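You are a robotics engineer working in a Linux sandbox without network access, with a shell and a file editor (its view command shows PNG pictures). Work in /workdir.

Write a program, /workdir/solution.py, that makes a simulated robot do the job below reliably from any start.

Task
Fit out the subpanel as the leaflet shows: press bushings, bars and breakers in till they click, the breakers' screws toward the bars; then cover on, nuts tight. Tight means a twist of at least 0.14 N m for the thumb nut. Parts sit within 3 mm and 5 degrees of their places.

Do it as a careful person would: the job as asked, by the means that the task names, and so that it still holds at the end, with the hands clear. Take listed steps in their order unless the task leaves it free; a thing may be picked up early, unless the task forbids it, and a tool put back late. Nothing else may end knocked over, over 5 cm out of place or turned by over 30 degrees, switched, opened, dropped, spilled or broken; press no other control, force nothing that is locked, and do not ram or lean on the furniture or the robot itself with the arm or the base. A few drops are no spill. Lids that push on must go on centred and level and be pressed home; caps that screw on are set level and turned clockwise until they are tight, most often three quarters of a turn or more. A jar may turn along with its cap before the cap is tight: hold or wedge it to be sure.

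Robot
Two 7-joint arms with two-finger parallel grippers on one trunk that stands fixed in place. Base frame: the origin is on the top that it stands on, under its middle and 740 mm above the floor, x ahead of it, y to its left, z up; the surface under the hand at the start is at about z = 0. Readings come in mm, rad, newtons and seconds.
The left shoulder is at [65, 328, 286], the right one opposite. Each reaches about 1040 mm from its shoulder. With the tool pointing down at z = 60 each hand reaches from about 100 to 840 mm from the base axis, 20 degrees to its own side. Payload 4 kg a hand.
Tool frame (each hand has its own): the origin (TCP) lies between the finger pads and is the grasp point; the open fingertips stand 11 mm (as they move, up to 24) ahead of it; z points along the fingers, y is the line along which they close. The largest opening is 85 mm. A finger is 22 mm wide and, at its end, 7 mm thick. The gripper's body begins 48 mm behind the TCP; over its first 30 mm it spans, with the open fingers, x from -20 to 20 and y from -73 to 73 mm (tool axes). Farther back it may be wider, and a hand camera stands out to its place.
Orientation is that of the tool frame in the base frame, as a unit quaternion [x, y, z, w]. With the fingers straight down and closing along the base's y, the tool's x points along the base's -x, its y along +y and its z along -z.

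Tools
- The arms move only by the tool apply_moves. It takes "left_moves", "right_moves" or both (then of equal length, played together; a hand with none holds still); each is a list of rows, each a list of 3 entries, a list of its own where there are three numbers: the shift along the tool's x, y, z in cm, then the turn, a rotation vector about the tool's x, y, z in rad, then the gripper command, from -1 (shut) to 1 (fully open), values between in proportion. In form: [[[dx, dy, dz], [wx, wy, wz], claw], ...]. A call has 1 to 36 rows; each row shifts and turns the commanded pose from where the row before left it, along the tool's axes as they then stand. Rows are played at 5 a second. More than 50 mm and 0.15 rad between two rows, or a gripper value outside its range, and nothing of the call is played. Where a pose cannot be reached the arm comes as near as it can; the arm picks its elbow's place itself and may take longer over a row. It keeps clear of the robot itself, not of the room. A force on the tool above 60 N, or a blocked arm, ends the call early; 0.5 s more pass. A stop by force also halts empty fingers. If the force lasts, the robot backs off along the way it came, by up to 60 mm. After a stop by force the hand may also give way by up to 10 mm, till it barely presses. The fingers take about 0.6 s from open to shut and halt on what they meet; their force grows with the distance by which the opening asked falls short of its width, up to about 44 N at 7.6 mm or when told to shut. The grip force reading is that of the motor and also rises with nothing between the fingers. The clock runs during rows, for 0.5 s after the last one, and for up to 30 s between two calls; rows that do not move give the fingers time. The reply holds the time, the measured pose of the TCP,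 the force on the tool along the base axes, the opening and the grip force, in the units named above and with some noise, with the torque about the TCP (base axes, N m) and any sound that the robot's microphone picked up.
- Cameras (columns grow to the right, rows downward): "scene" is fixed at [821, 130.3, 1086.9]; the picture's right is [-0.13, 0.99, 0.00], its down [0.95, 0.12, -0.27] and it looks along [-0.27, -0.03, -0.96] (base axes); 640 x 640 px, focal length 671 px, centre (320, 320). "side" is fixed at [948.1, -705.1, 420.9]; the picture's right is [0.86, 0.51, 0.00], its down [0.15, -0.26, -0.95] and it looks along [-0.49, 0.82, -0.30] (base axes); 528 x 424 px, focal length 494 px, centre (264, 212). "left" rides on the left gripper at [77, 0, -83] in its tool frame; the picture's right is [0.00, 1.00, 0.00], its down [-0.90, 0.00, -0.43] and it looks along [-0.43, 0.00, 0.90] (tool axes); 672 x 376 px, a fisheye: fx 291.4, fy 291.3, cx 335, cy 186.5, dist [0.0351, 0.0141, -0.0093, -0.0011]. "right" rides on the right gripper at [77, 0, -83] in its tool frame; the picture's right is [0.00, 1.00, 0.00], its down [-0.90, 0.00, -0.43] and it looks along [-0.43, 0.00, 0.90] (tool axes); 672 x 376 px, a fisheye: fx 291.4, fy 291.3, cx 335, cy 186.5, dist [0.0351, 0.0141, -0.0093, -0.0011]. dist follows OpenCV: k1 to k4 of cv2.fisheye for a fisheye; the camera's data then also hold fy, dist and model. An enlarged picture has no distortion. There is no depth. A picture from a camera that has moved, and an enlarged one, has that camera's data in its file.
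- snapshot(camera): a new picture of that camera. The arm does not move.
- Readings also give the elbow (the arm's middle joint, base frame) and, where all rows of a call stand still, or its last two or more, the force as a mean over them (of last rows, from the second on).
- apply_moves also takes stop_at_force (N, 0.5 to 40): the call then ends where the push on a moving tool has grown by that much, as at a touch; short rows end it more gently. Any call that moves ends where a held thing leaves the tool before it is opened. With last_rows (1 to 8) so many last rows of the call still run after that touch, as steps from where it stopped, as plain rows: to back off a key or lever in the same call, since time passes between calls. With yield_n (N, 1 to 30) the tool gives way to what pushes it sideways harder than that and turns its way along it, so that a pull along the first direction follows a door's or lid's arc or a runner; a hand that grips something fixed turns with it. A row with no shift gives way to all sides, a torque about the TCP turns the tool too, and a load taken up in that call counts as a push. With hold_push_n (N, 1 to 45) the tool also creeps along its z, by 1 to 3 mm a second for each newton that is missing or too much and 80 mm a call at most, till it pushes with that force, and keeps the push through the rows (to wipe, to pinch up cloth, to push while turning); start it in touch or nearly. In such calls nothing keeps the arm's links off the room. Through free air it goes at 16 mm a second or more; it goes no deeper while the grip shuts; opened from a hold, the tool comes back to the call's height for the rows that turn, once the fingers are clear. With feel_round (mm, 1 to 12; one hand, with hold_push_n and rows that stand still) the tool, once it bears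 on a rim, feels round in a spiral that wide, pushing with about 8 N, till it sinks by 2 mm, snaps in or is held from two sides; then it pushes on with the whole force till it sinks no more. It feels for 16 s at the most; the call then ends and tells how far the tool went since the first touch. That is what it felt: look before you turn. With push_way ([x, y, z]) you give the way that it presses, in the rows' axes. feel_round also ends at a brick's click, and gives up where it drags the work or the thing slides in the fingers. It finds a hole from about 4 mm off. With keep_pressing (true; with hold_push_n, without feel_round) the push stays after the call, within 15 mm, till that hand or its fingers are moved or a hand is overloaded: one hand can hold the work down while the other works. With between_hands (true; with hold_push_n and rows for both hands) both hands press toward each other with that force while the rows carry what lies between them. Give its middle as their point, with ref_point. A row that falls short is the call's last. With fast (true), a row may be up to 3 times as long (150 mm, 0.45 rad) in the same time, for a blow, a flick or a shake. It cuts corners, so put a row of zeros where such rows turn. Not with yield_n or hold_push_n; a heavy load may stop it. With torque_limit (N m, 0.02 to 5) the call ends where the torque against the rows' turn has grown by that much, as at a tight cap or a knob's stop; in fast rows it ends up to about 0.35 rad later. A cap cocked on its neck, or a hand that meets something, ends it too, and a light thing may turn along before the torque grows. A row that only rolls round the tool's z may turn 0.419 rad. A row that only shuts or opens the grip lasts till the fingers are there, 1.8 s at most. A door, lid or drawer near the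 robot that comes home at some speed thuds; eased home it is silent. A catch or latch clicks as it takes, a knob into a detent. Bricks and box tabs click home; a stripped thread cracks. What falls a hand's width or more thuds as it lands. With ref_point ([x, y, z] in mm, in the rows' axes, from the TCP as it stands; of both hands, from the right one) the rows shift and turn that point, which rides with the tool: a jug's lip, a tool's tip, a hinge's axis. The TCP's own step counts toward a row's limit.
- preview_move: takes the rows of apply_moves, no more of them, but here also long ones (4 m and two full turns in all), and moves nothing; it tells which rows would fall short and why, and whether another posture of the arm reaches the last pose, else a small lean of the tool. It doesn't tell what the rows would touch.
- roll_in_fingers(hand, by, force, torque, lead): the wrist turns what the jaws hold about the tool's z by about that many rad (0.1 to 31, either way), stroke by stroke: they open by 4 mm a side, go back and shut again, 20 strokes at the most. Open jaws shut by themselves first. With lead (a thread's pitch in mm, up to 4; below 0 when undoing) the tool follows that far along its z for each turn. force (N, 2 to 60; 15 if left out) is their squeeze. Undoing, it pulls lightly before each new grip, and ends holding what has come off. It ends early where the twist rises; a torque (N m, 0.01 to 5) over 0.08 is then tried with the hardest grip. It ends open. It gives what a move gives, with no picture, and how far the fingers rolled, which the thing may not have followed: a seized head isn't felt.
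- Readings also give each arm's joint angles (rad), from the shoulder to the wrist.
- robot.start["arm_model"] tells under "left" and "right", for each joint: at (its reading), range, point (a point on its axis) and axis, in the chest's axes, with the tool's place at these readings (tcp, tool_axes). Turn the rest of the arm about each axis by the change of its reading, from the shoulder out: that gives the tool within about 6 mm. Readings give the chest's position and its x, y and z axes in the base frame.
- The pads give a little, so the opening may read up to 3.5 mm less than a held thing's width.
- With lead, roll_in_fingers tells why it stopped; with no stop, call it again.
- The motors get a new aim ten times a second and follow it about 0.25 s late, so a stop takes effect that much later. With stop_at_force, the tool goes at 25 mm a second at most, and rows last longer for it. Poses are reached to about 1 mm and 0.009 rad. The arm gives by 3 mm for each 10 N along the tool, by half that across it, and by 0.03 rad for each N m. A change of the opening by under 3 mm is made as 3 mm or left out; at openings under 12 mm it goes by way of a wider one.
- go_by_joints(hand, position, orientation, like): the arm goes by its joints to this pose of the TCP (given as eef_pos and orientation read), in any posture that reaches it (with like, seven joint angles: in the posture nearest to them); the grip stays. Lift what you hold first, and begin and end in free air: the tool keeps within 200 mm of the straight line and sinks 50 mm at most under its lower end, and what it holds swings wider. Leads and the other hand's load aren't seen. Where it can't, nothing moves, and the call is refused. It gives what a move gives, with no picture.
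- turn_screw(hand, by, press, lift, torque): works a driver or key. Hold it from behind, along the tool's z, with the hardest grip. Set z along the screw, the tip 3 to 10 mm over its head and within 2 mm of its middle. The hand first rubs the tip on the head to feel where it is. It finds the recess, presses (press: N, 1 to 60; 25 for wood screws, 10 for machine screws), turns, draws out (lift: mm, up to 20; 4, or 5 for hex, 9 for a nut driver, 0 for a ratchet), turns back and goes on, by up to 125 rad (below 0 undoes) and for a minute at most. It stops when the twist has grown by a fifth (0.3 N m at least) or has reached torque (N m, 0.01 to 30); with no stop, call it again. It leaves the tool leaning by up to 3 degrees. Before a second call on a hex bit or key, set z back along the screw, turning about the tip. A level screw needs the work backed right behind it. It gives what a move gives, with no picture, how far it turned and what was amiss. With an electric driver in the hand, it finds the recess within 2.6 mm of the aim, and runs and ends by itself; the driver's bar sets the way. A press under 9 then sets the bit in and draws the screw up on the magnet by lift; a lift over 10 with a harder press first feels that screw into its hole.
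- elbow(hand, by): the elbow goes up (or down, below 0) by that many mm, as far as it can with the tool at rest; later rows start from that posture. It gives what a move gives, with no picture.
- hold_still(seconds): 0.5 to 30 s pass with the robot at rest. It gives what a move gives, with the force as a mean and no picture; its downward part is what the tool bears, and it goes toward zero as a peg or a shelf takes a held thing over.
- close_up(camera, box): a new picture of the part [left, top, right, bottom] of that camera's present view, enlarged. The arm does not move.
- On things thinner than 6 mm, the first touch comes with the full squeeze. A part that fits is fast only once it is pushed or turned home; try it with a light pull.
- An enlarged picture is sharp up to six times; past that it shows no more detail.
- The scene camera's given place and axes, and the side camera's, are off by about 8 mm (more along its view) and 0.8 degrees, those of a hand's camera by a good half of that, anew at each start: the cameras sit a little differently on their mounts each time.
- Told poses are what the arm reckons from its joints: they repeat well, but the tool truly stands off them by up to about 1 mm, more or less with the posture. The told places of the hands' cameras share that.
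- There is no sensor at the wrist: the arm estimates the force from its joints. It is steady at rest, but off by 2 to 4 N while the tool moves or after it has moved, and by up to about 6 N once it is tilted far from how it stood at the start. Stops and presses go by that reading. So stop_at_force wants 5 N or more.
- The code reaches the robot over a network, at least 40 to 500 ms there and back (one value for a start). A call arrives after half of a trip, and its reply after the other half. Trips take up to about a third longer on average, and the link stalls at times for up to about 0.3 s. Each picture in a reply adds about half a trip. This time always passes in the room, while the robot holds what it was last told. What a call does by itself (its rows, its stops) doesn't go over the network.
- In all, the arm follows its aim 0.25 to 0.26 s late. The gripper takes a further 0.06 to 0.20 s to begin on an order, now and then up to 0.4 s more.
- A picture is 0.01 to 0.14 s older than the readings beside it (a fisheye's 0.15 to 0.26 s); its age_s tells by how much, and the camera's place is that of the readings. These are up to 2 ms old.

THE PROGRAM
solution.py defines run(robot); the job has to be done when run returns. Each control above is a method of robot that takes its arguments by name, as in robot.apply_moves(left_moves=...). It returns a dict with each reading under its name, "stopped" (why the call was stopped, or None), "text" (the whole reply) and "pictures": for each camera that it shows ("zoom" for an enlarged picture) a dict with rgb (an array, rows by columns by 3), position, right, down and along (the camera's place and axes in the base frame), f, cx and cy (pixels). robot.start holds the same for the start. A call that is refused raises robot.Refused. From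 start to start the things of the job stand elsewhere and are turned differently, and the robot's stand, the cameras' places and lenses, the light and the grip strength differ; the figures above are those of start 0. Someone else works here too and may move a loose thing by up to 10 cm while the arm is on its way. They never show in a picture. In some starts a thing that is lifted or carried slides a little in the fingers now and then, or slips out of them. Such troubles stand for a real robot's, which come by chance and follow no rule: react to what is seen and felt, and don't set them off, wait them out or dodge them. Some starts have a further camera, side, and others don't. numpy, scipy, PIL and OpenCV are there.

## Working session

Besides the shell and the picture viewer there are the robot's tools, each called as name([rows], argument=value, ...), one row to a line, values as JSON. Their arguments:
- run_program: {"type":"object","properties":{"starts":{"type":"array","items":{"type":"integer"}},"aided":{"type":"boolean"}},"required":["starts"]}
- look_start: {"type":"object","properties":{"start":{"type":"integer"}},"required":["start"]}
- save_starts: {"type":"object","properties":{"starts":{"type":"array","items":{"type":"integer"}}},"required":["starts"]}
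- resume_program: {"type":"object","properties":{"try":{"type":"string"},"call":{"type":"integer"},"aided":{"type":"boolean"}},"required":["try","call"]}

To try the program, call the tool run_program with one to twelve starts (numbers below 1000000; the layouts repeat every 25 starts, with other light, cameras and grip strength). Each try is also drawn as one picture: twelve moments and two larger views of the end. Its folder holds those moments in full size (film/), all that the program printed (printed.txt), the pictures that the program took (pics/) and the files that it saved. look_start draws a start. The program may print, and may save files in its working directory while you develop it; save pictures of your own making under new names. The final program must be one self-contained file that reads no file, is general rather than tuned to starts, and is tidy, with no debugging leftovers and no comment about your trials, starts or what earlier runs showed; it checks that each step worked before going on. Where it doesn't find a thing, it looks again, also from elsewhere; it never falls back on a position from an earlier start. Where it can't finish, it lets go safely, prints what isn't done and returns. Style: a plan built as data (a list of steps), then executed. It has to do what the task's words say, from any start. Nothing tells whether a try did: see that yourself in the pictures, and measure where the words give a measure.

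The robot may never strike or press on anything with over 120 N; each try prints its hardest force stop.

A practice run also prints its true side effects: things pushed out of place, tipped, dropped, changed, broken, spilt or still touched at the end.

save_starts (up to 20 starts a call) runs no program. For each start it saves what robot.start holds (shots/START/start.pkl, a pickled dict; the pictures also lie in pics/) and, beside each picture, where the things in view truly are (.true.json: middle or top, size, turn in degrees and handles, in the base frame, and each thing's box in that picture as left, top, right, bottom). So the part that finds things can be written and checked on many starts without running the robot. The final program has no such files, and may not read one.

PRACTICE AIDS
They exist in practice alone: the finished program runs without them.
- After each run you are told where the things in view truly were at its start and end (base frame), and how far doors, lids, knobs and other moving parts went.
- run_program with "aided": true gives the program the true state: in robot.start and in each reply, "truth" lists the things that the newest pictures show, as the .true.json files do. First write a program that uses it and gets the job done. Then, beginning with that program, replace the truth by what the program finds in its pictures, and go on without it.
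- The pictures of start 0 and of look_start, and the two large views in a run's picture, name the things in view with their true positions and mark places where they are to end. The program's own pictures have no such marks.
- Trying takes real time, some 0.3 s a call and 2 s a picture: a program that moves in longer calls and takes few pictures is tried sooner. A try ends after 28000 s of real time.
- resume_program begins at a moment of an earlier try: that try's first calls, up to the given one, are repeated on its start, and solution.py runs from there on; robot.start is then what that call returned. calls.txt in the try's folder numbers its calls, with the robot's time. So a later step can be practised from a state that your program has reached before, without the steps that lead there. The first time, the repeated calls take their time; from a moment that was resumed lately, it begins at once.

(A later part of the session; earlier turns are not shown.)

View /workdir/dev/m0.png

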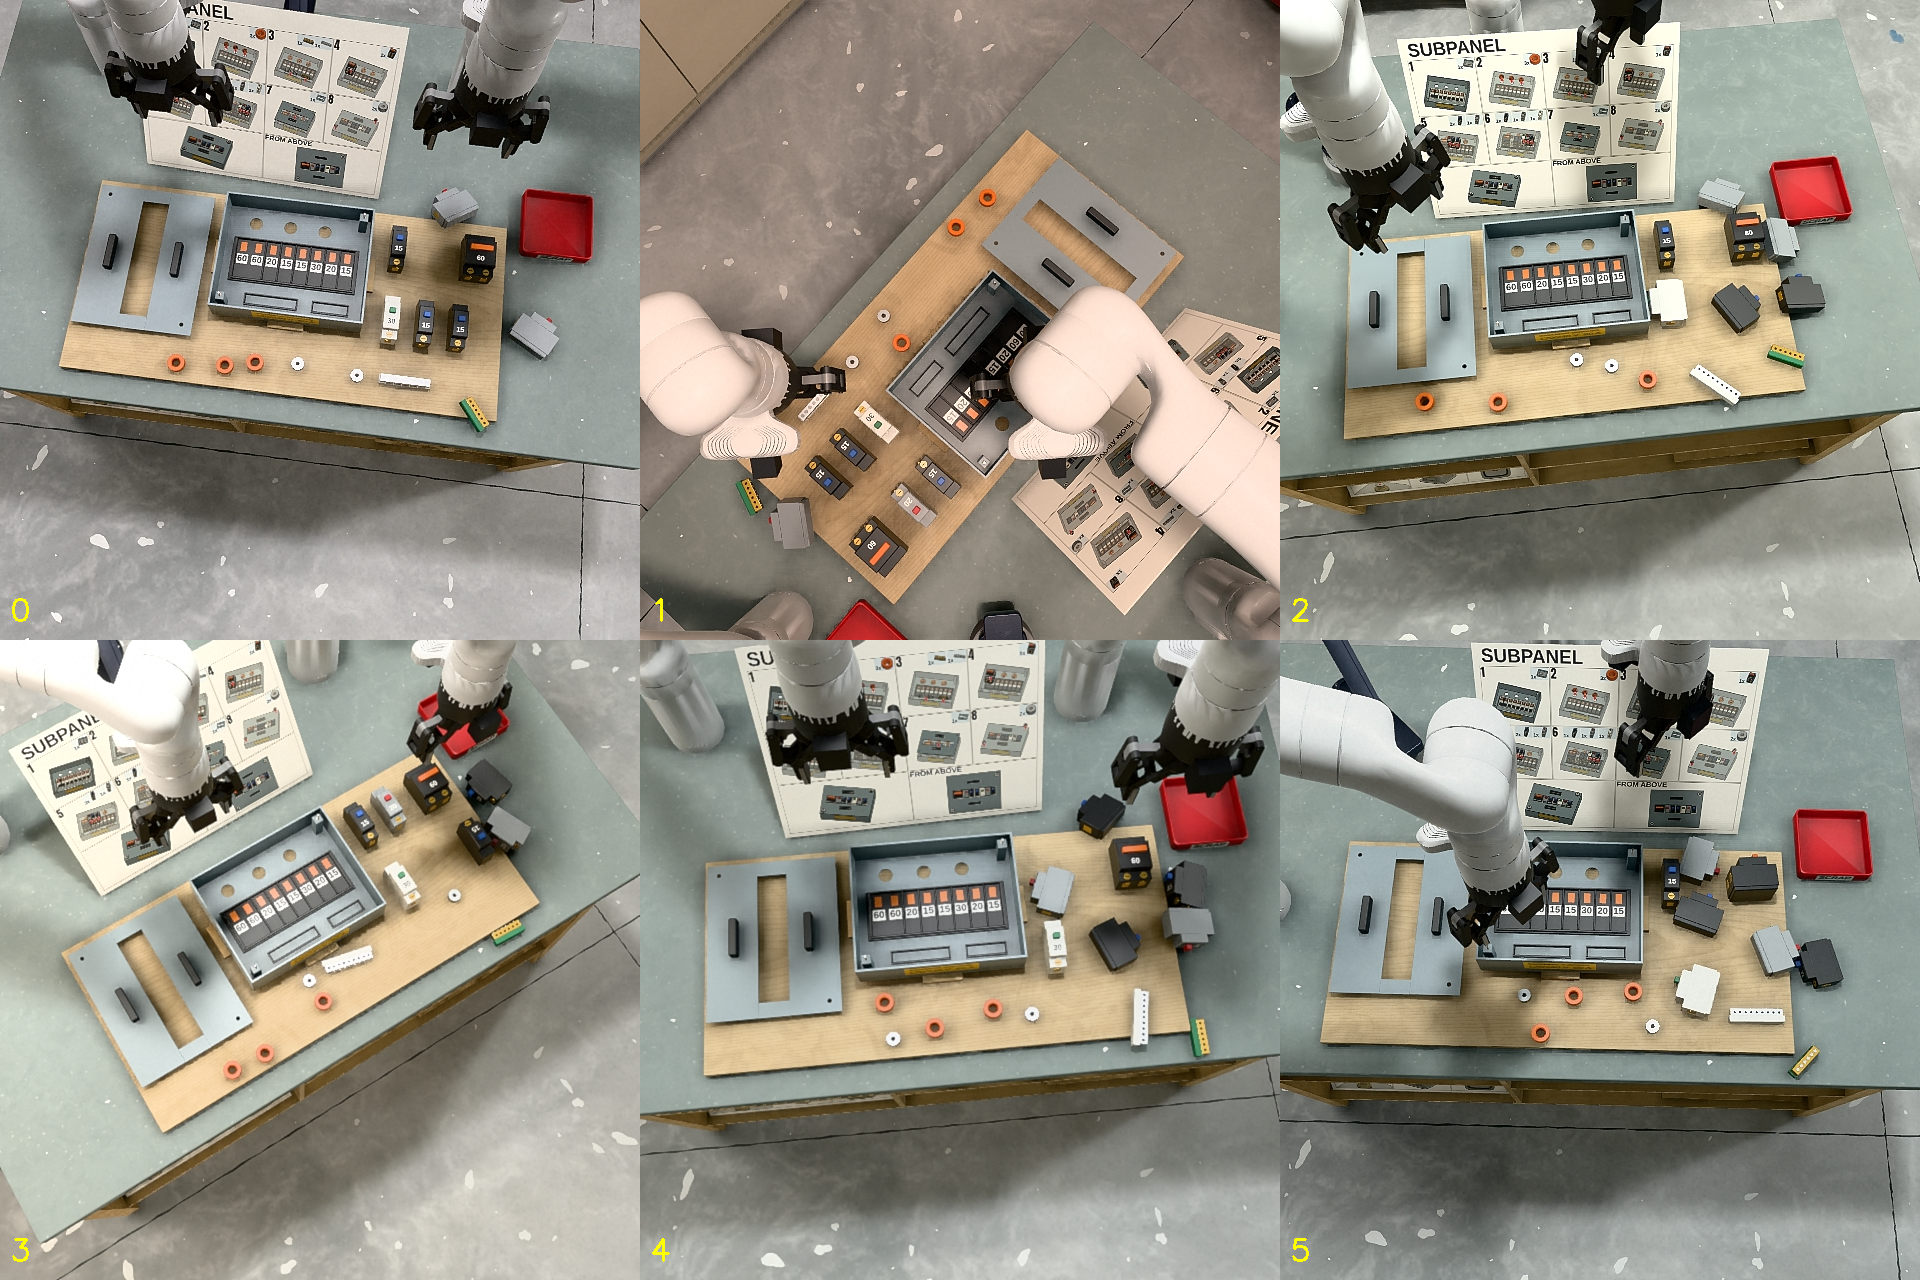

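View /workdir/dev/m6.png

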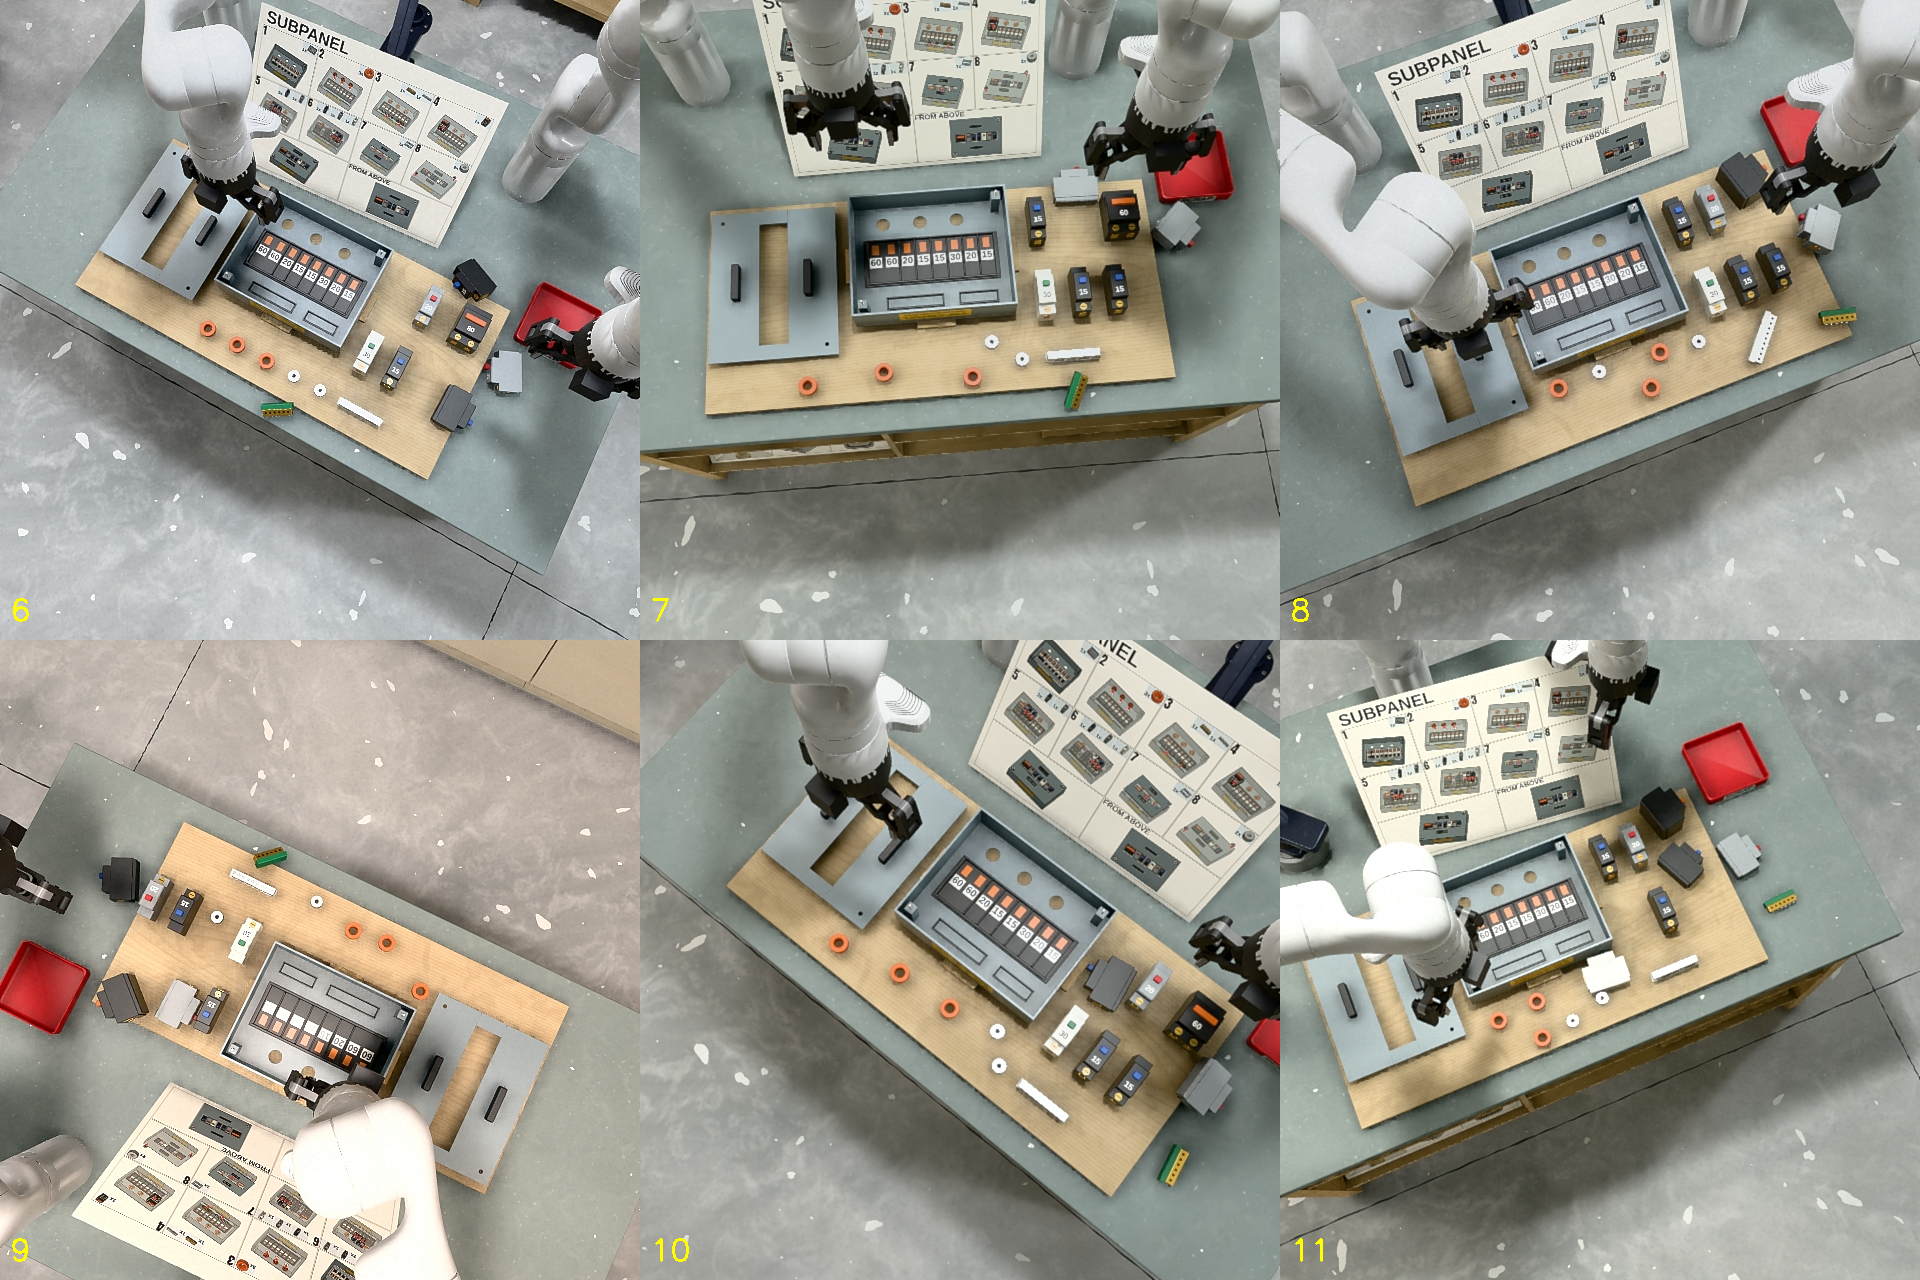

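View /workdir/dev/m12.png

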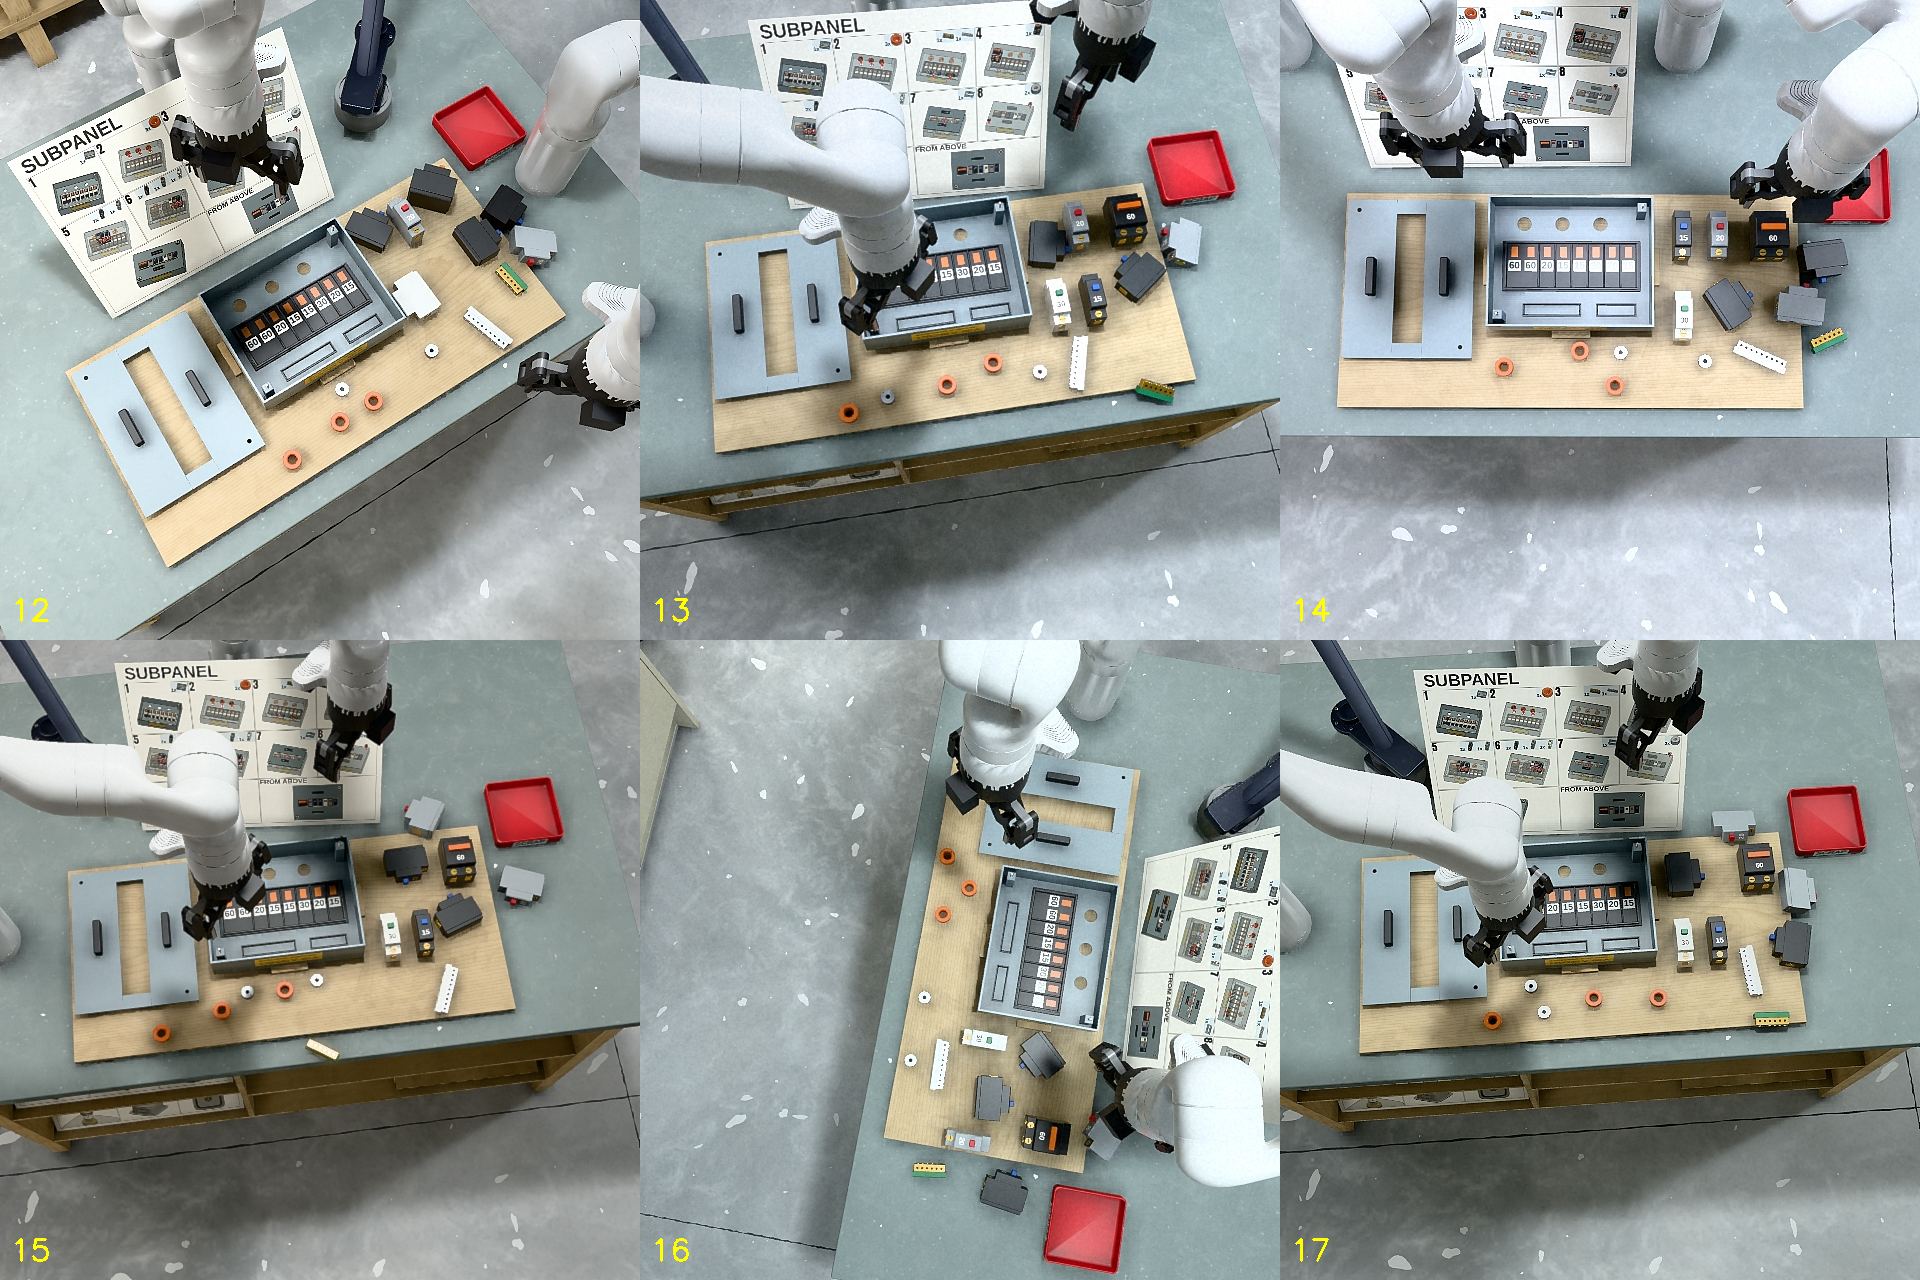

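View /workdir/dev/m18.png

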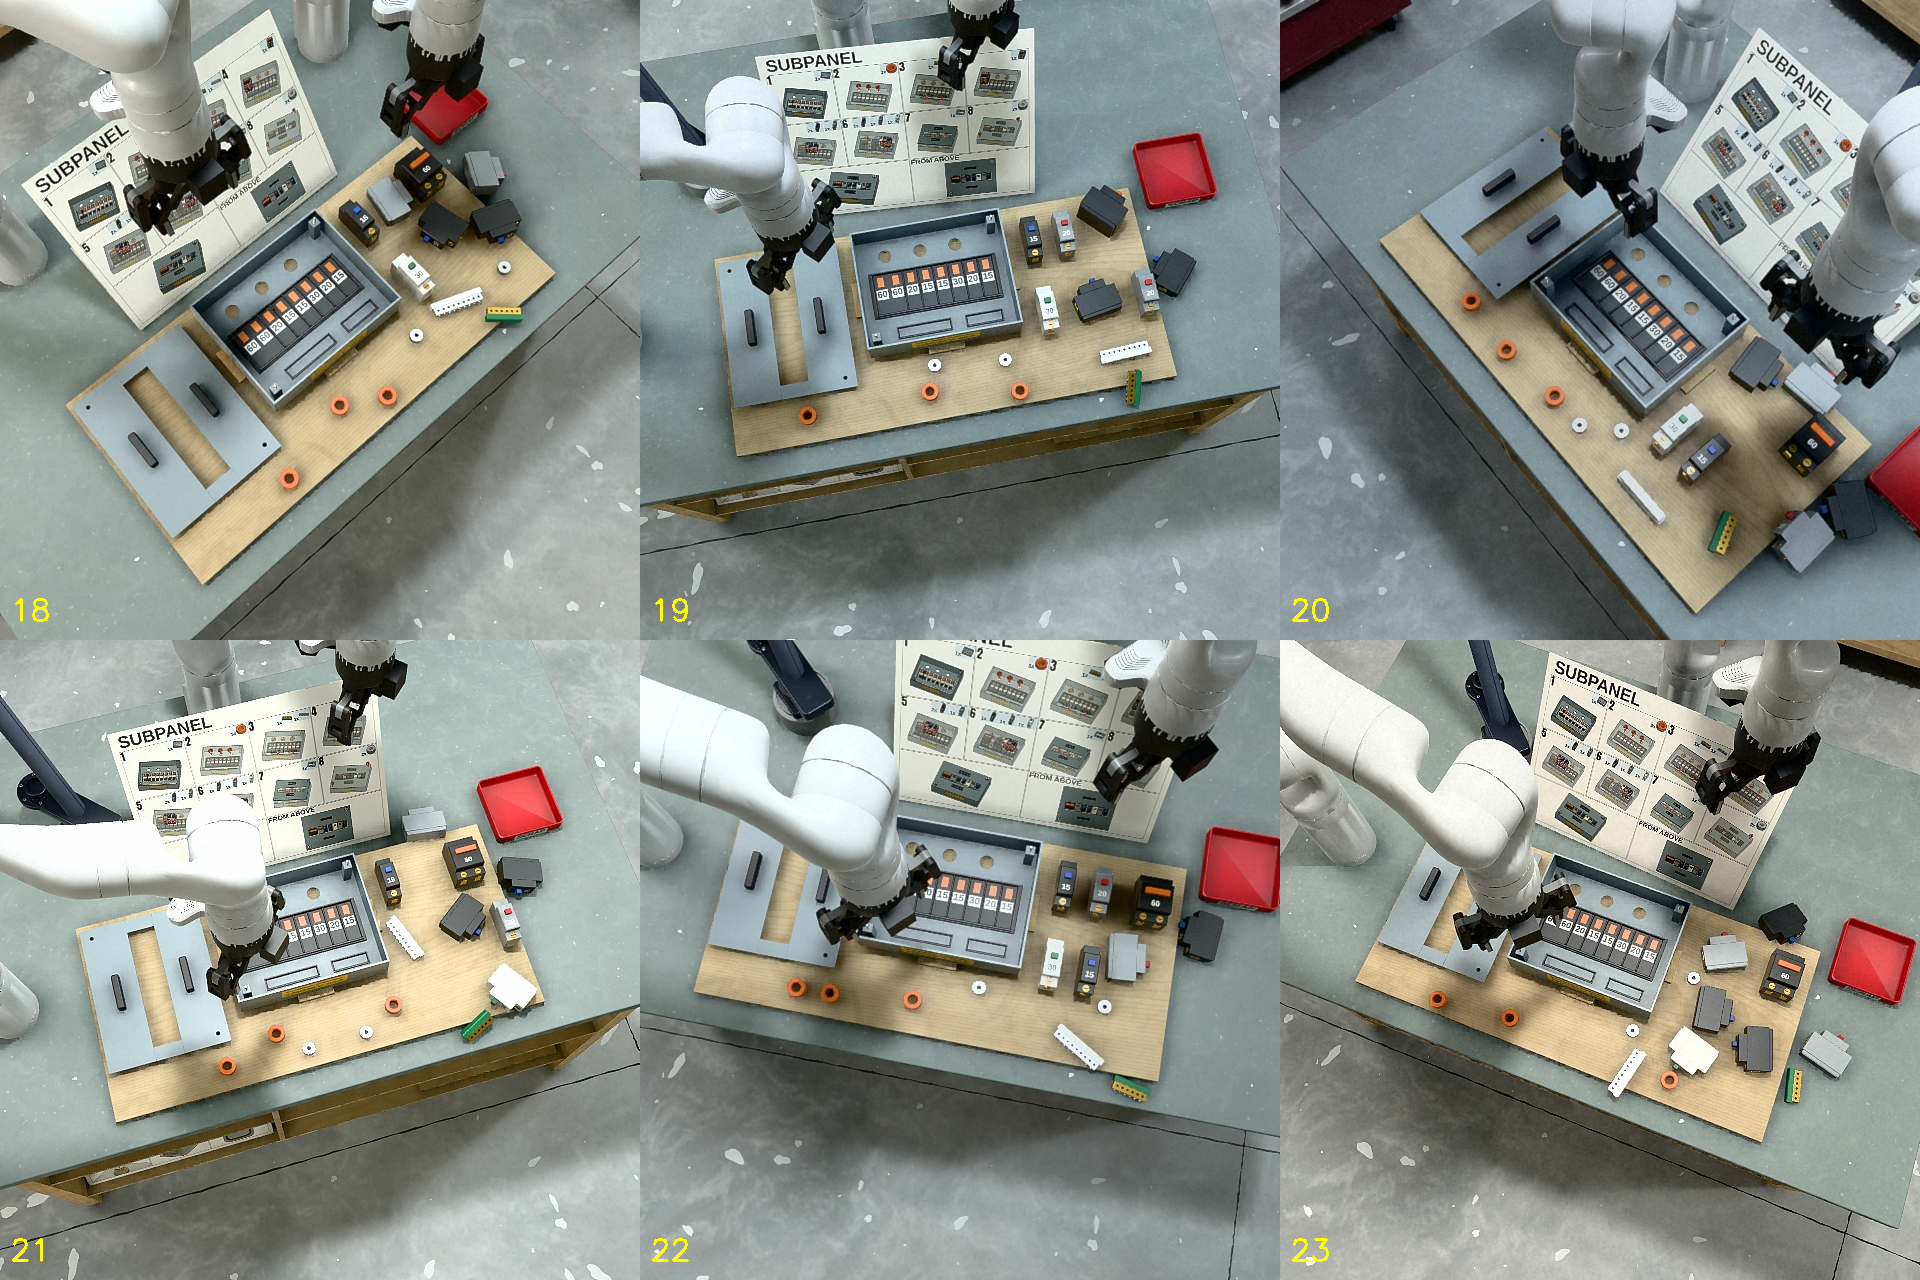

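```bash
cd /workdir; cat > dev/tr.py <<'E'
import json,glob
for i in range(25):
    th={}
    for f in sorted(glob.glob(f'shots/{i}/pics/*.true.json')):
        for t in json.load(open(f))['things']:
            th[(t['name'],tuple(t['centre']))]=t
    print('==',i,len(th))
    for k in sorted(th):
        t=th[k]
        if 'bushing' in t['name'] or 'nut' in t['name']:
            if t['tilt']!=0: print('   TILT',t)
            continue
        if t['name']=='leaflet': continue
        if t['tilt']==0 and 'breaker' in t['name']: continue
        print('  ',t['name'][:12],[int(c) for c in t['centre']],int(t['yaw']),t['tilt'],[int(c) for c in t['foot_top_z']],{a:b for a,b in t.items() if a not in('name','centre','size','yaw','tilt','foot_top_z','box')} or '')
E
python3 dev/tr.py
```

```text
== 0 16
   grey single  [287, 309, 20] 180 101 [-4, 43] 
   grey single  [497, 467, 12] -31 90 [0, 25] 
   ground termi [648, 372, 21] -142 94 [13, 29] 
   neutral term [610, 255, 25] 90 0 [14, 35] 
   subpanel cov [455, -202, 36] 180 0 [26, 46] 
== 1 16
   grey single  [207, 310, 23] 135 104 [-5, 51] 
   ground termi [251, 375, 7] 24 94 [-1, 15] 
   neutral term [392, 258, 25] 135 0 [14, 35] 
   subpanel box [414, -11, 49] 135 0 [14, 83] 
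   subpanel cov [606, -175, 36] -135 0 [26, 46] 
== 2 16
   black single [697, 193, 26] -111 90 [14, 39] 
   black single [760, 275, 21] 45 90 [0, 42] 
   grey single  [555, 350, 21] 135 104 [-5, 47] 
   grey single  [685, 338, 21] 45 115 [-4, 47] 
   ground termi [804, 169, 21] -161 94 [13, 29] 
   neutral term [743, 60, 21] -178 94 [13, 29] 
   subpanel cov [285, -146, 36] 135 0 [26, 46] 
   white single [599, 119, 26] 50 90 [14, 39] 
== 3 16
   black single [430, 453, 12] 102 90 [0, 25] 
   grey single  [522, 427, 22] 90 77 [-1, 46] 
   ground termi [669, 335, 7] -93 94 [-1, 15] 
   neutral term [572, 81, 21] 77 94 [13, 29] 
   subpanel box [435, 50, 49] 90 0 [14, 83] 
   subpanel cov [455, -202, 36] -180 0 [26, 46] 
== 4 16
   black single [292, 322, 21] 180 100 [-4, 45] 
   black single [427, 439, 19] 75 73 [-2, 41] 
   black single [512, 321, 26] -74 90 [14, 39] 
   grey single  [419, 226, 26] 74 90 [14, 39] 
   grey single  [501, 432, 21] 90 90 [0, 42] 
   ground termi [665, 421, 7] 180 94 [-1, 15] 
   neutral term [630, 336, 21] 169 94 [13, 29] 
   subpanel cov [455, -202, 36] 180 0 [26, 46] 
== 5 16
   black single [566, 168, 26] -70 90 [14, 39] 
   black single [752, 241, 12] 59 90 [0, 25] 
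   double break [584, 266, 39] -39 90 [14, 64] 
   grey single  [508, 232, 26] -166 90 [14, 39] 
   grey single  [695, 211, 26] -116 90 [14, 39] 
   ground termi [841, 112, 11] -89 0 [0, 21] 
   neutral term [743, 108, 21] -134 94 [13, 29] 
   subpanel cov [250, -182, 36] 135 0 [26, 46] 
   white single [648, 68, 26] 36 90 [14, 39] 
== 6 16
   black single [305, 322, 24] 180 75 [-2, 50] 
   black single [528, 400, 26] 98 90 [14, 39] 
   grey single  [426, 443, 16] 115 83 [-1, 32] 
   ground termi [674, 127, 14] 120 108 [-1, 29] 
   neutral term [610, 255, 25] 90 0 [14, 35] 
   subpanel box [435, 50, 49] 90 0 [14, 83] 
   subpanel cov [455, -202, 36] 180 0 [26, 46] 
== 7 16
   grey single  [325, 293, 26] 177 90 [14, 39] 
   grey single  [414, 454, 18] 86 98 [-3, 39] 
   ground termi [664, 254, 17] 156 99 [-1, 36] 
   neutral term [610, 255, 25] 90 0 [14, 35] 
   subpanel box [435, 50, 49] 90 0 [14, 83] 
   subpanel cov [455, -202, 36] -180 0 [26, 46] 
== 8 16
   double break [360, 251, 39] -81 90 [14, 64] 
   grey single  [474, 328, 22] 90 80 [-1, 46] 
   ground termi [620, 298, 21] 76 94 [13, 29] 
   neutral term [609, 174, 21] 138 94 [13, 29] 
   subpanel box [435, -50, 49] 90 0 [14, 83] 
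   subpanel cov [455, -302, 36] 180 0 [26, 46] 
== 9 16
   black single [517, 464, 12] -65 90 [0, 25] 
   double break [340, 361, 39] -3 90 [14, 64] 
   grey single  [375, 268, 26] 95 90 [14, 39] 
   ground termi [662, 251, 18] 139 107 [-1, 38] 
   neutral term [610, 255, 25] 90 0 [14, 35] 
   subpanel box [435, 50, 49] 90 0 [14, 83] 
   subpanel cov [455, -202, 36] -180 0 [26, 46] 
== 10 16
   black single [418, 122, 26] 103 90 [14, 39] 
   grey single  [451, 329, 20] 90 111 [-3, 44] 
   ground termi [565, 354, 7] -171 94 [-1, 15] 
   neutral term [610, 155, 25] 90 0 [14, 35] 
   subpanel box [435, -50, 49] 90 0 [14, 83] 
   subpanel cov [455, -302, 36] -180 0 [26, 46] 
== 11 16
   black single [631, 213, 26] -117 90 [14, 39] 
   double break [570, 285, 39] -108 90 [14, 64] 
   grey single  [719, 271, 12] -107 90 [0, 25] 
   ground termi [809, 216, 7] 48 94 [-1, 15] 
   neutral term [682, 32, 25] 45 0 [14, 35] 
   subpanel cov [250, -182, 36] 135 0 [26, 46] 
   white single [576, -15, 26] -49 90 [14, 39] 
== 12 16
   black single [156, 279, 21] 135 95 [-2, 43] 
   black single [219, 243, 26] -52 90 [14, 39] 
   black single [239, 64, 26] -17 90 [14, 39] 
   double break [149, 149, 39] -7 90 [14, 64] 
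   grey single  [214, 330, 22] 135 83 [-1, 44] 
   ground termi [277, 303, 21] 51 94 [13, 29] 
   neutral term [368, 278, 21] 61 94 [13, 29] 
   subpanel cov [606, -175, 36] -135 0 [26, 46] 
   white single [350, 153, 26] 142 90 [14, 39] 
== 13 16
   black single [523, 157, 26] -154 90 [14, 39] 
   black single [659, 196, 26] -4 90 [14, 39] 
   grey single  [686, 289, 20] 24 72 [-2, 41] 
   ground termi [782, 58, 17] -156 59 [-1, 35] 
   neutral term [666, 23, 21] -62 94 [13, 29] 
   subpanel box [414, 11, 49] 45 0 [14, 83] 
   subpanel cov [250, -182, 36] 135 0 [26, 46] 
== 14 16
   black single [426, 545, 20] 90 92 [-1, 40] 
   black single [490, 400, 26] -62 90 [14, 39] 
   grey single  [493, 505, 26] 49 90 [14, 39] 
   ground termi [549, 552, 7] -66 94 [-1, 15] 
   neutral term [576, 442, 21] -114 94 [13, 29] 
   subpanel cov [455, -102, 36] -180 0 [26, 46] 
== 15 16
   black single [533, 202, 26] 136 90 [14, 39] 
   black single [649, 183, 26] -22 90 [14, 39] 
   grey single  [496, 300, 21] 135 97 [-3, 44] 
   grey single  [710, 294, 12] 112 90 [0, 25] 
   ground termi [616, -140, 11] -169 0 [0, 21] 
   neutral term [715, 64, 21] 112 94 [13, 29] 
   subpanel cov [250, -182, 36] 135 0 [26, 46] 
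== 16 16
   black single [534, 152, 26] 177 90 [14, 39] 
   black single [632, 164, 26] -38 90 [14, 39] 
   black single [703, 295, 12] 37 90 [0, 25] 
   grey single  [516, 313, 22] 135 78 [-1, 45] 
   ground termi [791, 199, 7] -37 94 [-1, 15] 
   neutral term [676, 65, 21] -133 94 [13, 29] 
   subpanel cov [250, -182, 36] 135 0 [26, 46] 
== 17 16
   black single [514, 176, 26] -140 90 [14, 39] 
   black single [721, 192, 26] 39 90 [14, 39] 
   grey single  [521, 301, 23] 135 66 [-2, 49] 
   grey single  [677, 281, 20] 45 112 [-4, 44] 
   ground termi [777, 74, 21] 43 94 [13, 29] 
   neutral term [703, 116, 21] -40 94 [13, 29] 
   subpanel box [414, 11, 49] 45 0 [14, 83] 
   subpanel cov [250, -182, 36] 135 0 [26, 46] 
== 18 16
   black single [479, 217, 26] 106 90 [14, 39] 
   black single [535, 293, 26] 139 90 [14, 39] 
   grey single  [390, 197, 26] -106 90 [14, 39] 
   grey single  [453, 352, 18] 99 98 [-3, 39] 
   ground termi [650, 192, 21] -132 94 [13, 29] 
   neutral term [588, 151, 21] 69 94 [13, 29] 
   subpanel cov [455, -302, 36] 180 0 [26, 46] 
== 19 16
   black single [679, 178, 26] -33 90 [14, 39] 
   black single [755, 295, 12] 4 90 [0, 25] 
   double break [608, 318, 39] -95 90 [14, 64] 
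   ground termi [810, 87, 19] -58 88 [0, 37] 
   neutral term [768, 127, 21] -132 94 [13, 29] 
   subpanel cov [285, -146, 36] 135 0 [26, 46] 
== 20 16
   black single [359, 130, 26] -85 90 [14, 39] 
   black single [414, 345, 19] 61 90 [0, 39] 
   grey single  [318, 200, 26] -179 90 [14, 39] 
   grey single  [485, 328, 21] 91 70 [-2, 44] 
   ground termi [560, 261, 21] -156 94 [13, 29] 
   neutral term [610, 155, 25] 90 0 [14, 35] 
   subpanel box [435, -50, 49] 90 0 [14, 83] 
   subpanel cov [455, -302, 36] -180 0 [26, 46] 
== 21 16
   black single [647, 171, 26] 168 90 [14, 39] 
   black single [694, 290, 20] 31 90 [0, 39] 
   grey single  [500, 304, 19] 135 106 [-3, 42] 
   ground termi [744, 17, 17] 71 120 [-1, 34] 
   neutral term [572, 93, 21] -26 94 [13, 29] 
   subpanel cov [250, -182, 36] 135 0 [26, 46] 
   white single [762, 90, 26] 121 90 [14, 39] 
== 22 16
   black single [677, 296, 16] 38 83 [-1, 32] 
   grey single  [648, 181, 26] -135 90 [14, 39] 
   ground termi [808, 70, 7] 33 94 [-1, 15] 
   neutral term [714, 39, 21] 14 94 [13, 29] 
   subpanel box [414, 11, 49] 45 0 [14, 83] 
   subpanel cov [250, -182, 36] 135 0 [26, 46] 
== 23 16
   black single [520, 312, 22] 135 81 [-1, 46] 
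   black single [606, 134, 26] -132 90 [14, 39] 
   black single [686, 160, 26] 67 90 [14, 39] 
   grey single  [518, 192, 26] -13 90 [14, 39] 
   grey single  [736, 278, 12] -60 90 [0, 25] 
   ground termi [765, 200, 7] 146 94 [-1, 15] 
   neutral term [639, -41, 21] -58 94 [13, 29] 
   subpanel box [414, 11, 49] 45 0 [14, 83] 
   subpanel cov [250, -182, 36] 135 0 [26, 46] 
   white single [655, 62, 26] 119 90 [14, 39] 
== 24 16
   black single [426, 353, 18] 63 98 [-3, 40] 
   grey single  [535, 344, 12] 131 90 [0, 25] 
   ground termi [666, 241, 7] 90 94 [-1, 15] 
   neutral term [632, 163, 21] 17 94 [13, 29] 
   subpanel box [435, -50, 49] 90 0 [14, 83] 
   subpanel cov [455, -302, 36] -180 0 [26, 46] 
```

```bash
cd /workdir; cat > solution.py <<'E'
import numpy as np
from PIL import Image
def run(robot):
    print([m for m in dir(robot) if not m.startswith('_')])
    t=robot.start.get('truth')
    print(t)
    def z(name,cam,box):
        r=robot.close_up(camera=cam,box=box)
        p=r['pictures']['zoom']
        print(name,{k:(v if k!='rgb' else v.shape) for k,v in p.items()})
        print(r['text'])
        return r
    z('l1','scene',[100,20,260,130])
    z('l2','scene',[250,10,410,120])
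    z('l3','scene',[120,100,260,220])
    z('l4','scene',[250,90,410,210])
    z('box','scene',[195,195,385,365])
    z('box2','scene',[200,260,310,360])
    r=z('parts','scene',[370,160,570,420])
    print(r.get('truth'))
    z('r','right',[200,50,500,300])
E
```

```text
(no output)
```

run_program(starts=[2], aided=true)

```text
start 2: the program ran to its end; ended at 3 s after 8 calls; force stops 0; side effects: none; picture: runs/003_start2/film.png
truly, at the start (base frame, mm): subpanel cover middle [285.0, -146.0, 36.0], turned 135.0 degrees; cable bushing middle [499.0, -174.0, 22.0], turned -77.0 degrees; cable bushing middle [656.0, -1.0, 22.0], turned -36.0 degrees; cable bushing middle [410.0, -244.0, 22.0], turned -30.0 degrees; neutral terminal bar middle [743.0, 60.0, 21.0], turned -178.0 degrees; ground terminal bar middle [804.0, 169.0, 21.0], turned -161.0 degrees; double breaker middle [633.0, 294.0, 47.0], turned 45.0 degrees; grey single breaker middle [555.0, 350.0, 21.0], turned 135.0 degrees; black single breaker middle [760.0, 275.0, 21.0], turned 45.0 degrees; black single breaker middle [537.0, 198.0, 47.0], turned 45.0 degrees; white single breaker middle [599.0, 119.0, 26.0], turned 50.0 degrees; grey single breaker middle [685.0, 338.0, 21.0], turned 45.0 degrees; black single breaker middle [697.0, 193.0, 26.0], turned -111.0 degrees; thumb nut middle [549.0, -45.0, 20.0], turned -62.0 degrees; thumb nut middle [598.0, -18.0, 20.0], turned -19.0 degrees; leaflet middle [273.0, 219.0, 133.0], turned 44.0 degrees
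truly, at the end (base frame, mm): subpanel cover middle [285.0, -146.0, 36.0], turned 135.0 degrees; cable bushing middle [499.0, -174.0, 22.0], turned -77.0 degrees; cable bushing middle [656.0, -1.0, 22.0], turned -36.0 degrees; cable bushing middle [410.0, -244.0, 22.0], turned -30.0 degrees; neutral terminal bar middle [743.0, 60.0, 21.0], turned -178.0 degrees; ground terminal bar middle [804.0, 169.0, 21.0], turned -161.0 degrees; double breaker middle [633.0, 294.0, 47.0], turned 45.0 degrees; grey single breaker middle [555.0, 350.0, 21.0], turned 135.0 degrees; black single breaker middle [760.0, 275.0, 21.0], turned 45.0 degrees; black single breaker middle [537.0, 198.0, 47.0], turned 45.0 degrees; white single breaker middle [599.0, 119.0, 26.0], turned 50.0 degrees; grey single breaker middle [685.0, 338.0, 21.0], turned 45.0 degrees; black single breaker middle [697.0, 193.0, 26.0], turned -111.0 degrees; thumb nut middle [549.0, -45.0, 20.0], turned -62.0 degrees; thumb nut middle [598.0, -18.0, 20.0], turned -19.0 degrees; leaflet middle [273.0, 219.0, 133.0], turned 44.0 degrees
.0, 'tilt': 0, 'foot_top_z': [26.0, 46.0]}, {'name': 'cable bushing', 'centre': [499.0, -174.0, 22.0], 'size': [28.0, 28.0, 16.0], 'yaw': -77.0, 'tilt': 0, 'foot_top_z': [14.0, 30.0]}, {'name': 'cable bushing', 'centre': [656.0, -1.0, 22.0], 'size': [28.0, 28.0, 16.0], 'yaw': -36.0, 'tilt': 0, 'foot_top_z': [14.0, 30.0]}, {'name': 'cable bushing', 'centre': [410.0, -244.0, 22.0], 'size': [28.0, 28.0, 16.0], 'yaw': -30.0, 'tilt': 0, 'foot_top_z': [14.0, 30.0]}, {'name': 'neutral terminal bar', 'centre': [743.0, 60.0, 21.0], 'size': [84.0, 14.0, 21.0], 'yaw': -178.0, 'tilt': 94, 'foot_top_z': [13.0, 29.0]}, {'name': 'ground terminal bar', 'centre': [804.0, 169.0, 21.0], 'size': [56.0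, 14.0, 21.0], 'yaw': -161.0, 'tilt': 94, 'foot_top_z': [13.0, 29.0]}, {'name': 'double breaker', 'centre': [633.0, 294.0, 47.0], 'size': [50.0, 72.0, 65.0], 'yaw': 45.0, 'tilt': 0, 'foot_top_z': [14.0, 79.0]}, {'name': 'grey single breaker', 'centre': [555.0, 350.0, 21.0], 'size': [25.0, 72.0, 65.0], 'yaw': 135.0, 'tilt': 104, 'foot_top_z': [-5.0, 47.0]}, {'name': 'black single breaker', 'centre': [760.0, 275.0, 21.0], 'size': [25.0, 72.0, 65.0], 'yaw': 45.0, 'tilt': 90, 'foot_top_z': [0.0, 42.0]}, {'name': 'black single breaker', 'centre': [537.0, 198.0, 47.0], 'size': [25.0, 72.0, 65.0], 'yaw': 45.0, 'tilt': 0, 'foot_top_z': [14.0, 79.0]}, {'name': 'white single breaker', 'centre': [599.0, 119.0, 26.0], 'size': [25.0, 72.0, 65.0], 'yaw': 50.0, 'tilt': 90, 'foot_top_z': [14.0, 39.0]}, {'name': 'grey single breaker', 'centre': [685.0, 338.0, 21.0], 'size': [25.0, 72.0, 65.0], 'yaw': 45.0, 'tilt': 115, 'foot_top_z': [-4.0, 47.0]}, {'name': 'black single breaker', 'centre': [697.0, 193.0, 26.0], 'size': [25.0, 72.0, 65.0], 'yaw': -111.0, 'tilt': 90, 'foot_top_z': [14.0, 39.0]}, {'name': 'thumb nut', 'centre': [549.0, -45.0, 20.0], 'size': [21.0, 20.0, 11.0], 'yaw': -62.0, 'tilt': 0, 'foot_top_z': [14.0, 25.0]}, {'name': 'thumb nut', 'centre': [598.0, -18.0, 20.0], 'size': [21.0, 20.0, 11.0], 'yaw': -19.0, 'tilt': 0, 'foot_top_z': [14.0, 25.0]}, {'name': 'leaflet', 'centre': [273.0, 219.0, 133.0], 'size': [420.0, 193.0, 265.0], 'yaw': 44.0, 'tilt': 0, 'foot_top_z': [0.0, 265.0]}]
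r {'position': array([ 281.7, -111.5,  438.2]), 'right': array([ 1.8e-03,  1.0e+00, -6.0e-04]), 'down': array([ 0.903 , -0.0014,  0.4296]), 'along': array([ 0.4296, -0.0013, -0.903 ]), 'f': 556.1, 'cx': 295.9, 'cy': 365.2, 'age_s': 0.208, 'rgb': (672, 672, 3)}
1.91 times; it has an f, cx and cy of its own
```

```bash
cd /workdir; ls -R runs | head -60; cut -c1-400 runs/003_start2/printed.txt; cat runs/003_start2/calls.txt
```

```text
runs:
003_start2

runs/003_start2:
calls.txt
film
film.png
pics
printed.txt
solution.py

runs/003_start2/film:
00_0s.png
01_0s.png
02_0s.png
03_0s.png
04_0s.png
05_0s.png
06_3s.png
07_3s.png
08_3s.png
09_3s.png
10_3s.png
11_3s.png

runs/003_start2/pics:
000_left.json
000_left.png
000_right.json
000_right.png
000_scene.json
000_scene.png
000_side.json
000_side.png
001_zoom.json
001_zoom.png
002_zoom.json
002_zoom.png
003_zoom.json
003_zoom.png
004_zoom.json
004_zoom.png
005_zoom.json
005_zoom.png
006_zoom.json
006_zoom.png
007_zoom.json
007_zoom.png
008_zoom.json
008_zoom.png
['Refused', 'start']
[{'name': 'subpanel cover', 'centre': [285.0, -146.0, 36.0], 'size': [250.0, 200.0, 20.0], 'yaw': 135.0, 'tilt': 0, 'foot_top_z': [26.0, 46.0]}, {'name': 'cable bushing', 'centre': [499.0, -174.0, 22.0], 'size': [28.0, 28.0, 16.0], 'yaw': -77.0, 'tilt': 0, 'foot_top_z': [14.0, 30.0]}, {'name': 'cable bushing', 'centre': [656.0, -1.0, 22.0], 'size': [28.0, 28.0, 16.0], 'yaw': -36.0, 'tilt': 0, 'foo
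l1 {'position': array([ 774.7, -275.5, 1040.6]), 'right': array([0.772 , 0.6357, 0.    ]), 'down': array([ 0.5917, -0.7186, -0.3654]), 'along': array([-0.2323,  0.2821, -0.9309]), 'f': 2707.0, 'cx': 880.0, 'cy': 1280.0, 'age_s': 0.082, 'rgb': (640, 640, 3)}
4.00 times; it has an f, cx and cy of its own
l2 {'position': array([ 774.7, -275.5, 1040.6]), 'right': array([0.772 , 0.6357, 0.    ]), 'down': array([ 0.5917, -0.7186, -0.3654]), 'along': array([-0.2323,  0.2821, -0.9309]), 'f': 2707.0, 'cx': 280.0, 'cy': 1280.0, 'age_s': 0.103, 'rgb': (640, 640, 3)}
4.00 times; it has an f, cx and cy of its own
l3 {'position': array([ 774.7, -275.5, 1040.6]), 'right': array([0.772 , 0.6357, 0.    ]), 'down': array([ 0.5917, -0.7186, -0.3654]), 'along': array([-0.2323,  0.2821, -0.9309]), 'f': 3093.7, 'cx': 914.3, 'cy': 1051.4, 'age_s': 0.103, 'rgb': (640, 640, 3)}
4.57 times; it has an f, cx and cy of its own
l4 {'position': array([ 774.7, -275.5, 1040.6]), 'right': array([0.772 , 0.6357, 0.    ]), 'down': array([ 0.5917, -0.7186, -0.3654]), 'along': array([-0.2323,  0.2821, -0.9309]), 'f': 2707.0, 'cx': 280.0, 'cy': 1000.0, 'age_s': 0.09, 'rgb': (640, 640, 3)}
4.00 times; it has an f, cx and cy of its own
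box {'position': array([ 774.7, -275.5, 1040.6]), 'right': array([0.772 , 0.6357, 0.    ]), 'down': array([ 0.5917, -0.7186, -0.3654]), 'along': array([-0.2323,  0.2821, -0.9309]), 'f': 2279.6, 'cx': 421.1, 'cy': 454.7, 'age_s': 0.094, 'rgb': (640, 640, 3)}
3.37 times; it has an f, cx and cy of its own
box2 {'position': array([ 774.7, -275.5, 1040.6]), 'right': array([0.772 , 0.6357, 0.    ]), 'down': array([ 0.5917, -0.7186, -0.3654]), 'along': array([-0.2323,  0.2821, -0.9309]), 'f': 3937.4, 'cx': 698.2, 'cy': 378.2, 'age_s': 0.108, 'rgb': (640, 640, 3)}
5.82 times; it has an f, cx and cy of its own
parts {'position': array([ 774.7, -275.5, 1040.6]), 'right': array([0.772 , 0.6357, 0.    ]), 'down': array([ 0.5917, -0.7186, -0.3654]), 'along': array([-0.2323,  0.2821, -0.9309]), 'f': 1665.8, 'cx': -49.2, 'cy': 393.8, 'age_s': 0.078, 'rgb': (640, 640, 3)}
2.46 times; it has an f, cx and cy of its own
[{'name': 'subpanel cover', 'centre': [285.0, -146.0, 36.0], 'size': [250.0, 200.0, 20.0], 'yaw': 135.0, 'tilt': 0, 'foot_top_z': [26.0, 46.0]}, {'name': 'cable bushing', 'centre': [499.0, -174.0, 22.0], 'size': [28.0, 28.0, 16.0], 'yaw': -77.0, 'tilt': 0, 'foot_top_z': [14.0, 30.0]}, {'name': 'cable bushing', 'centre': [656.0, -1.0, 22.0], 'size': [28.0, 28.0, 16.0], 'yaw': -36.0, 'tilt': 0, 'foo
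r {'position': array([ 281.7, -111.5,  438.2]), 'right': array([ 1.8e-03,  1.0e+00, -6.0e-04]), 'down': array([ 0.903 , -0.0014,  0.4296]), 'along': array([ 0.4296, -0.0013, -0.903 ]), 'f': 556.1, 'cx': 295.9, 'cy': 365.2, 'age_s': 0.208, 'rgb': (672, 672, 3)}
1.91 times; it has an f, cx and cy of its own
1 0.2 s close_up
2 0.6 s close_up
3 1.0 s close_up
4 1.4 s close_up
5 1.8 s close_up
6 2.2 s close_up
7 2.5 s close_up
8 2.9 s close_up
```

```bash
cd /workdir; cat > dev/cat.py <<'E'
import sys, numpy as np
from PIL import Image
out=sys.argv[1]; n=int(sys.argv[2]); fs=sys.argv[3:]
ims=[np.array(Image.open(f).convert('RGB')) for f in fs]
H=max(i.shape[0] for i in ims); W=max(i.shape[1] for i in ims)
rows=(len(ims)+n-1)//n
o=np.zeros((rows*H,n*W,3),np.uint8)
for k,i in enumerate(ims): o[k//n*H:k//n*H+i.shape[0],k%n*W:k%n*W+i.shape[1]]=i
Image.fromarray(o).save(out)
E
P=runs/003_start2/pics; python3 dev/cat.py dev/a.png 2 $P/00[1-4]_zoom.png;  python3 dev/cat.py dev/b.png 2 $P/00[5-8]_zoom.png
```

```text
(no output)
```

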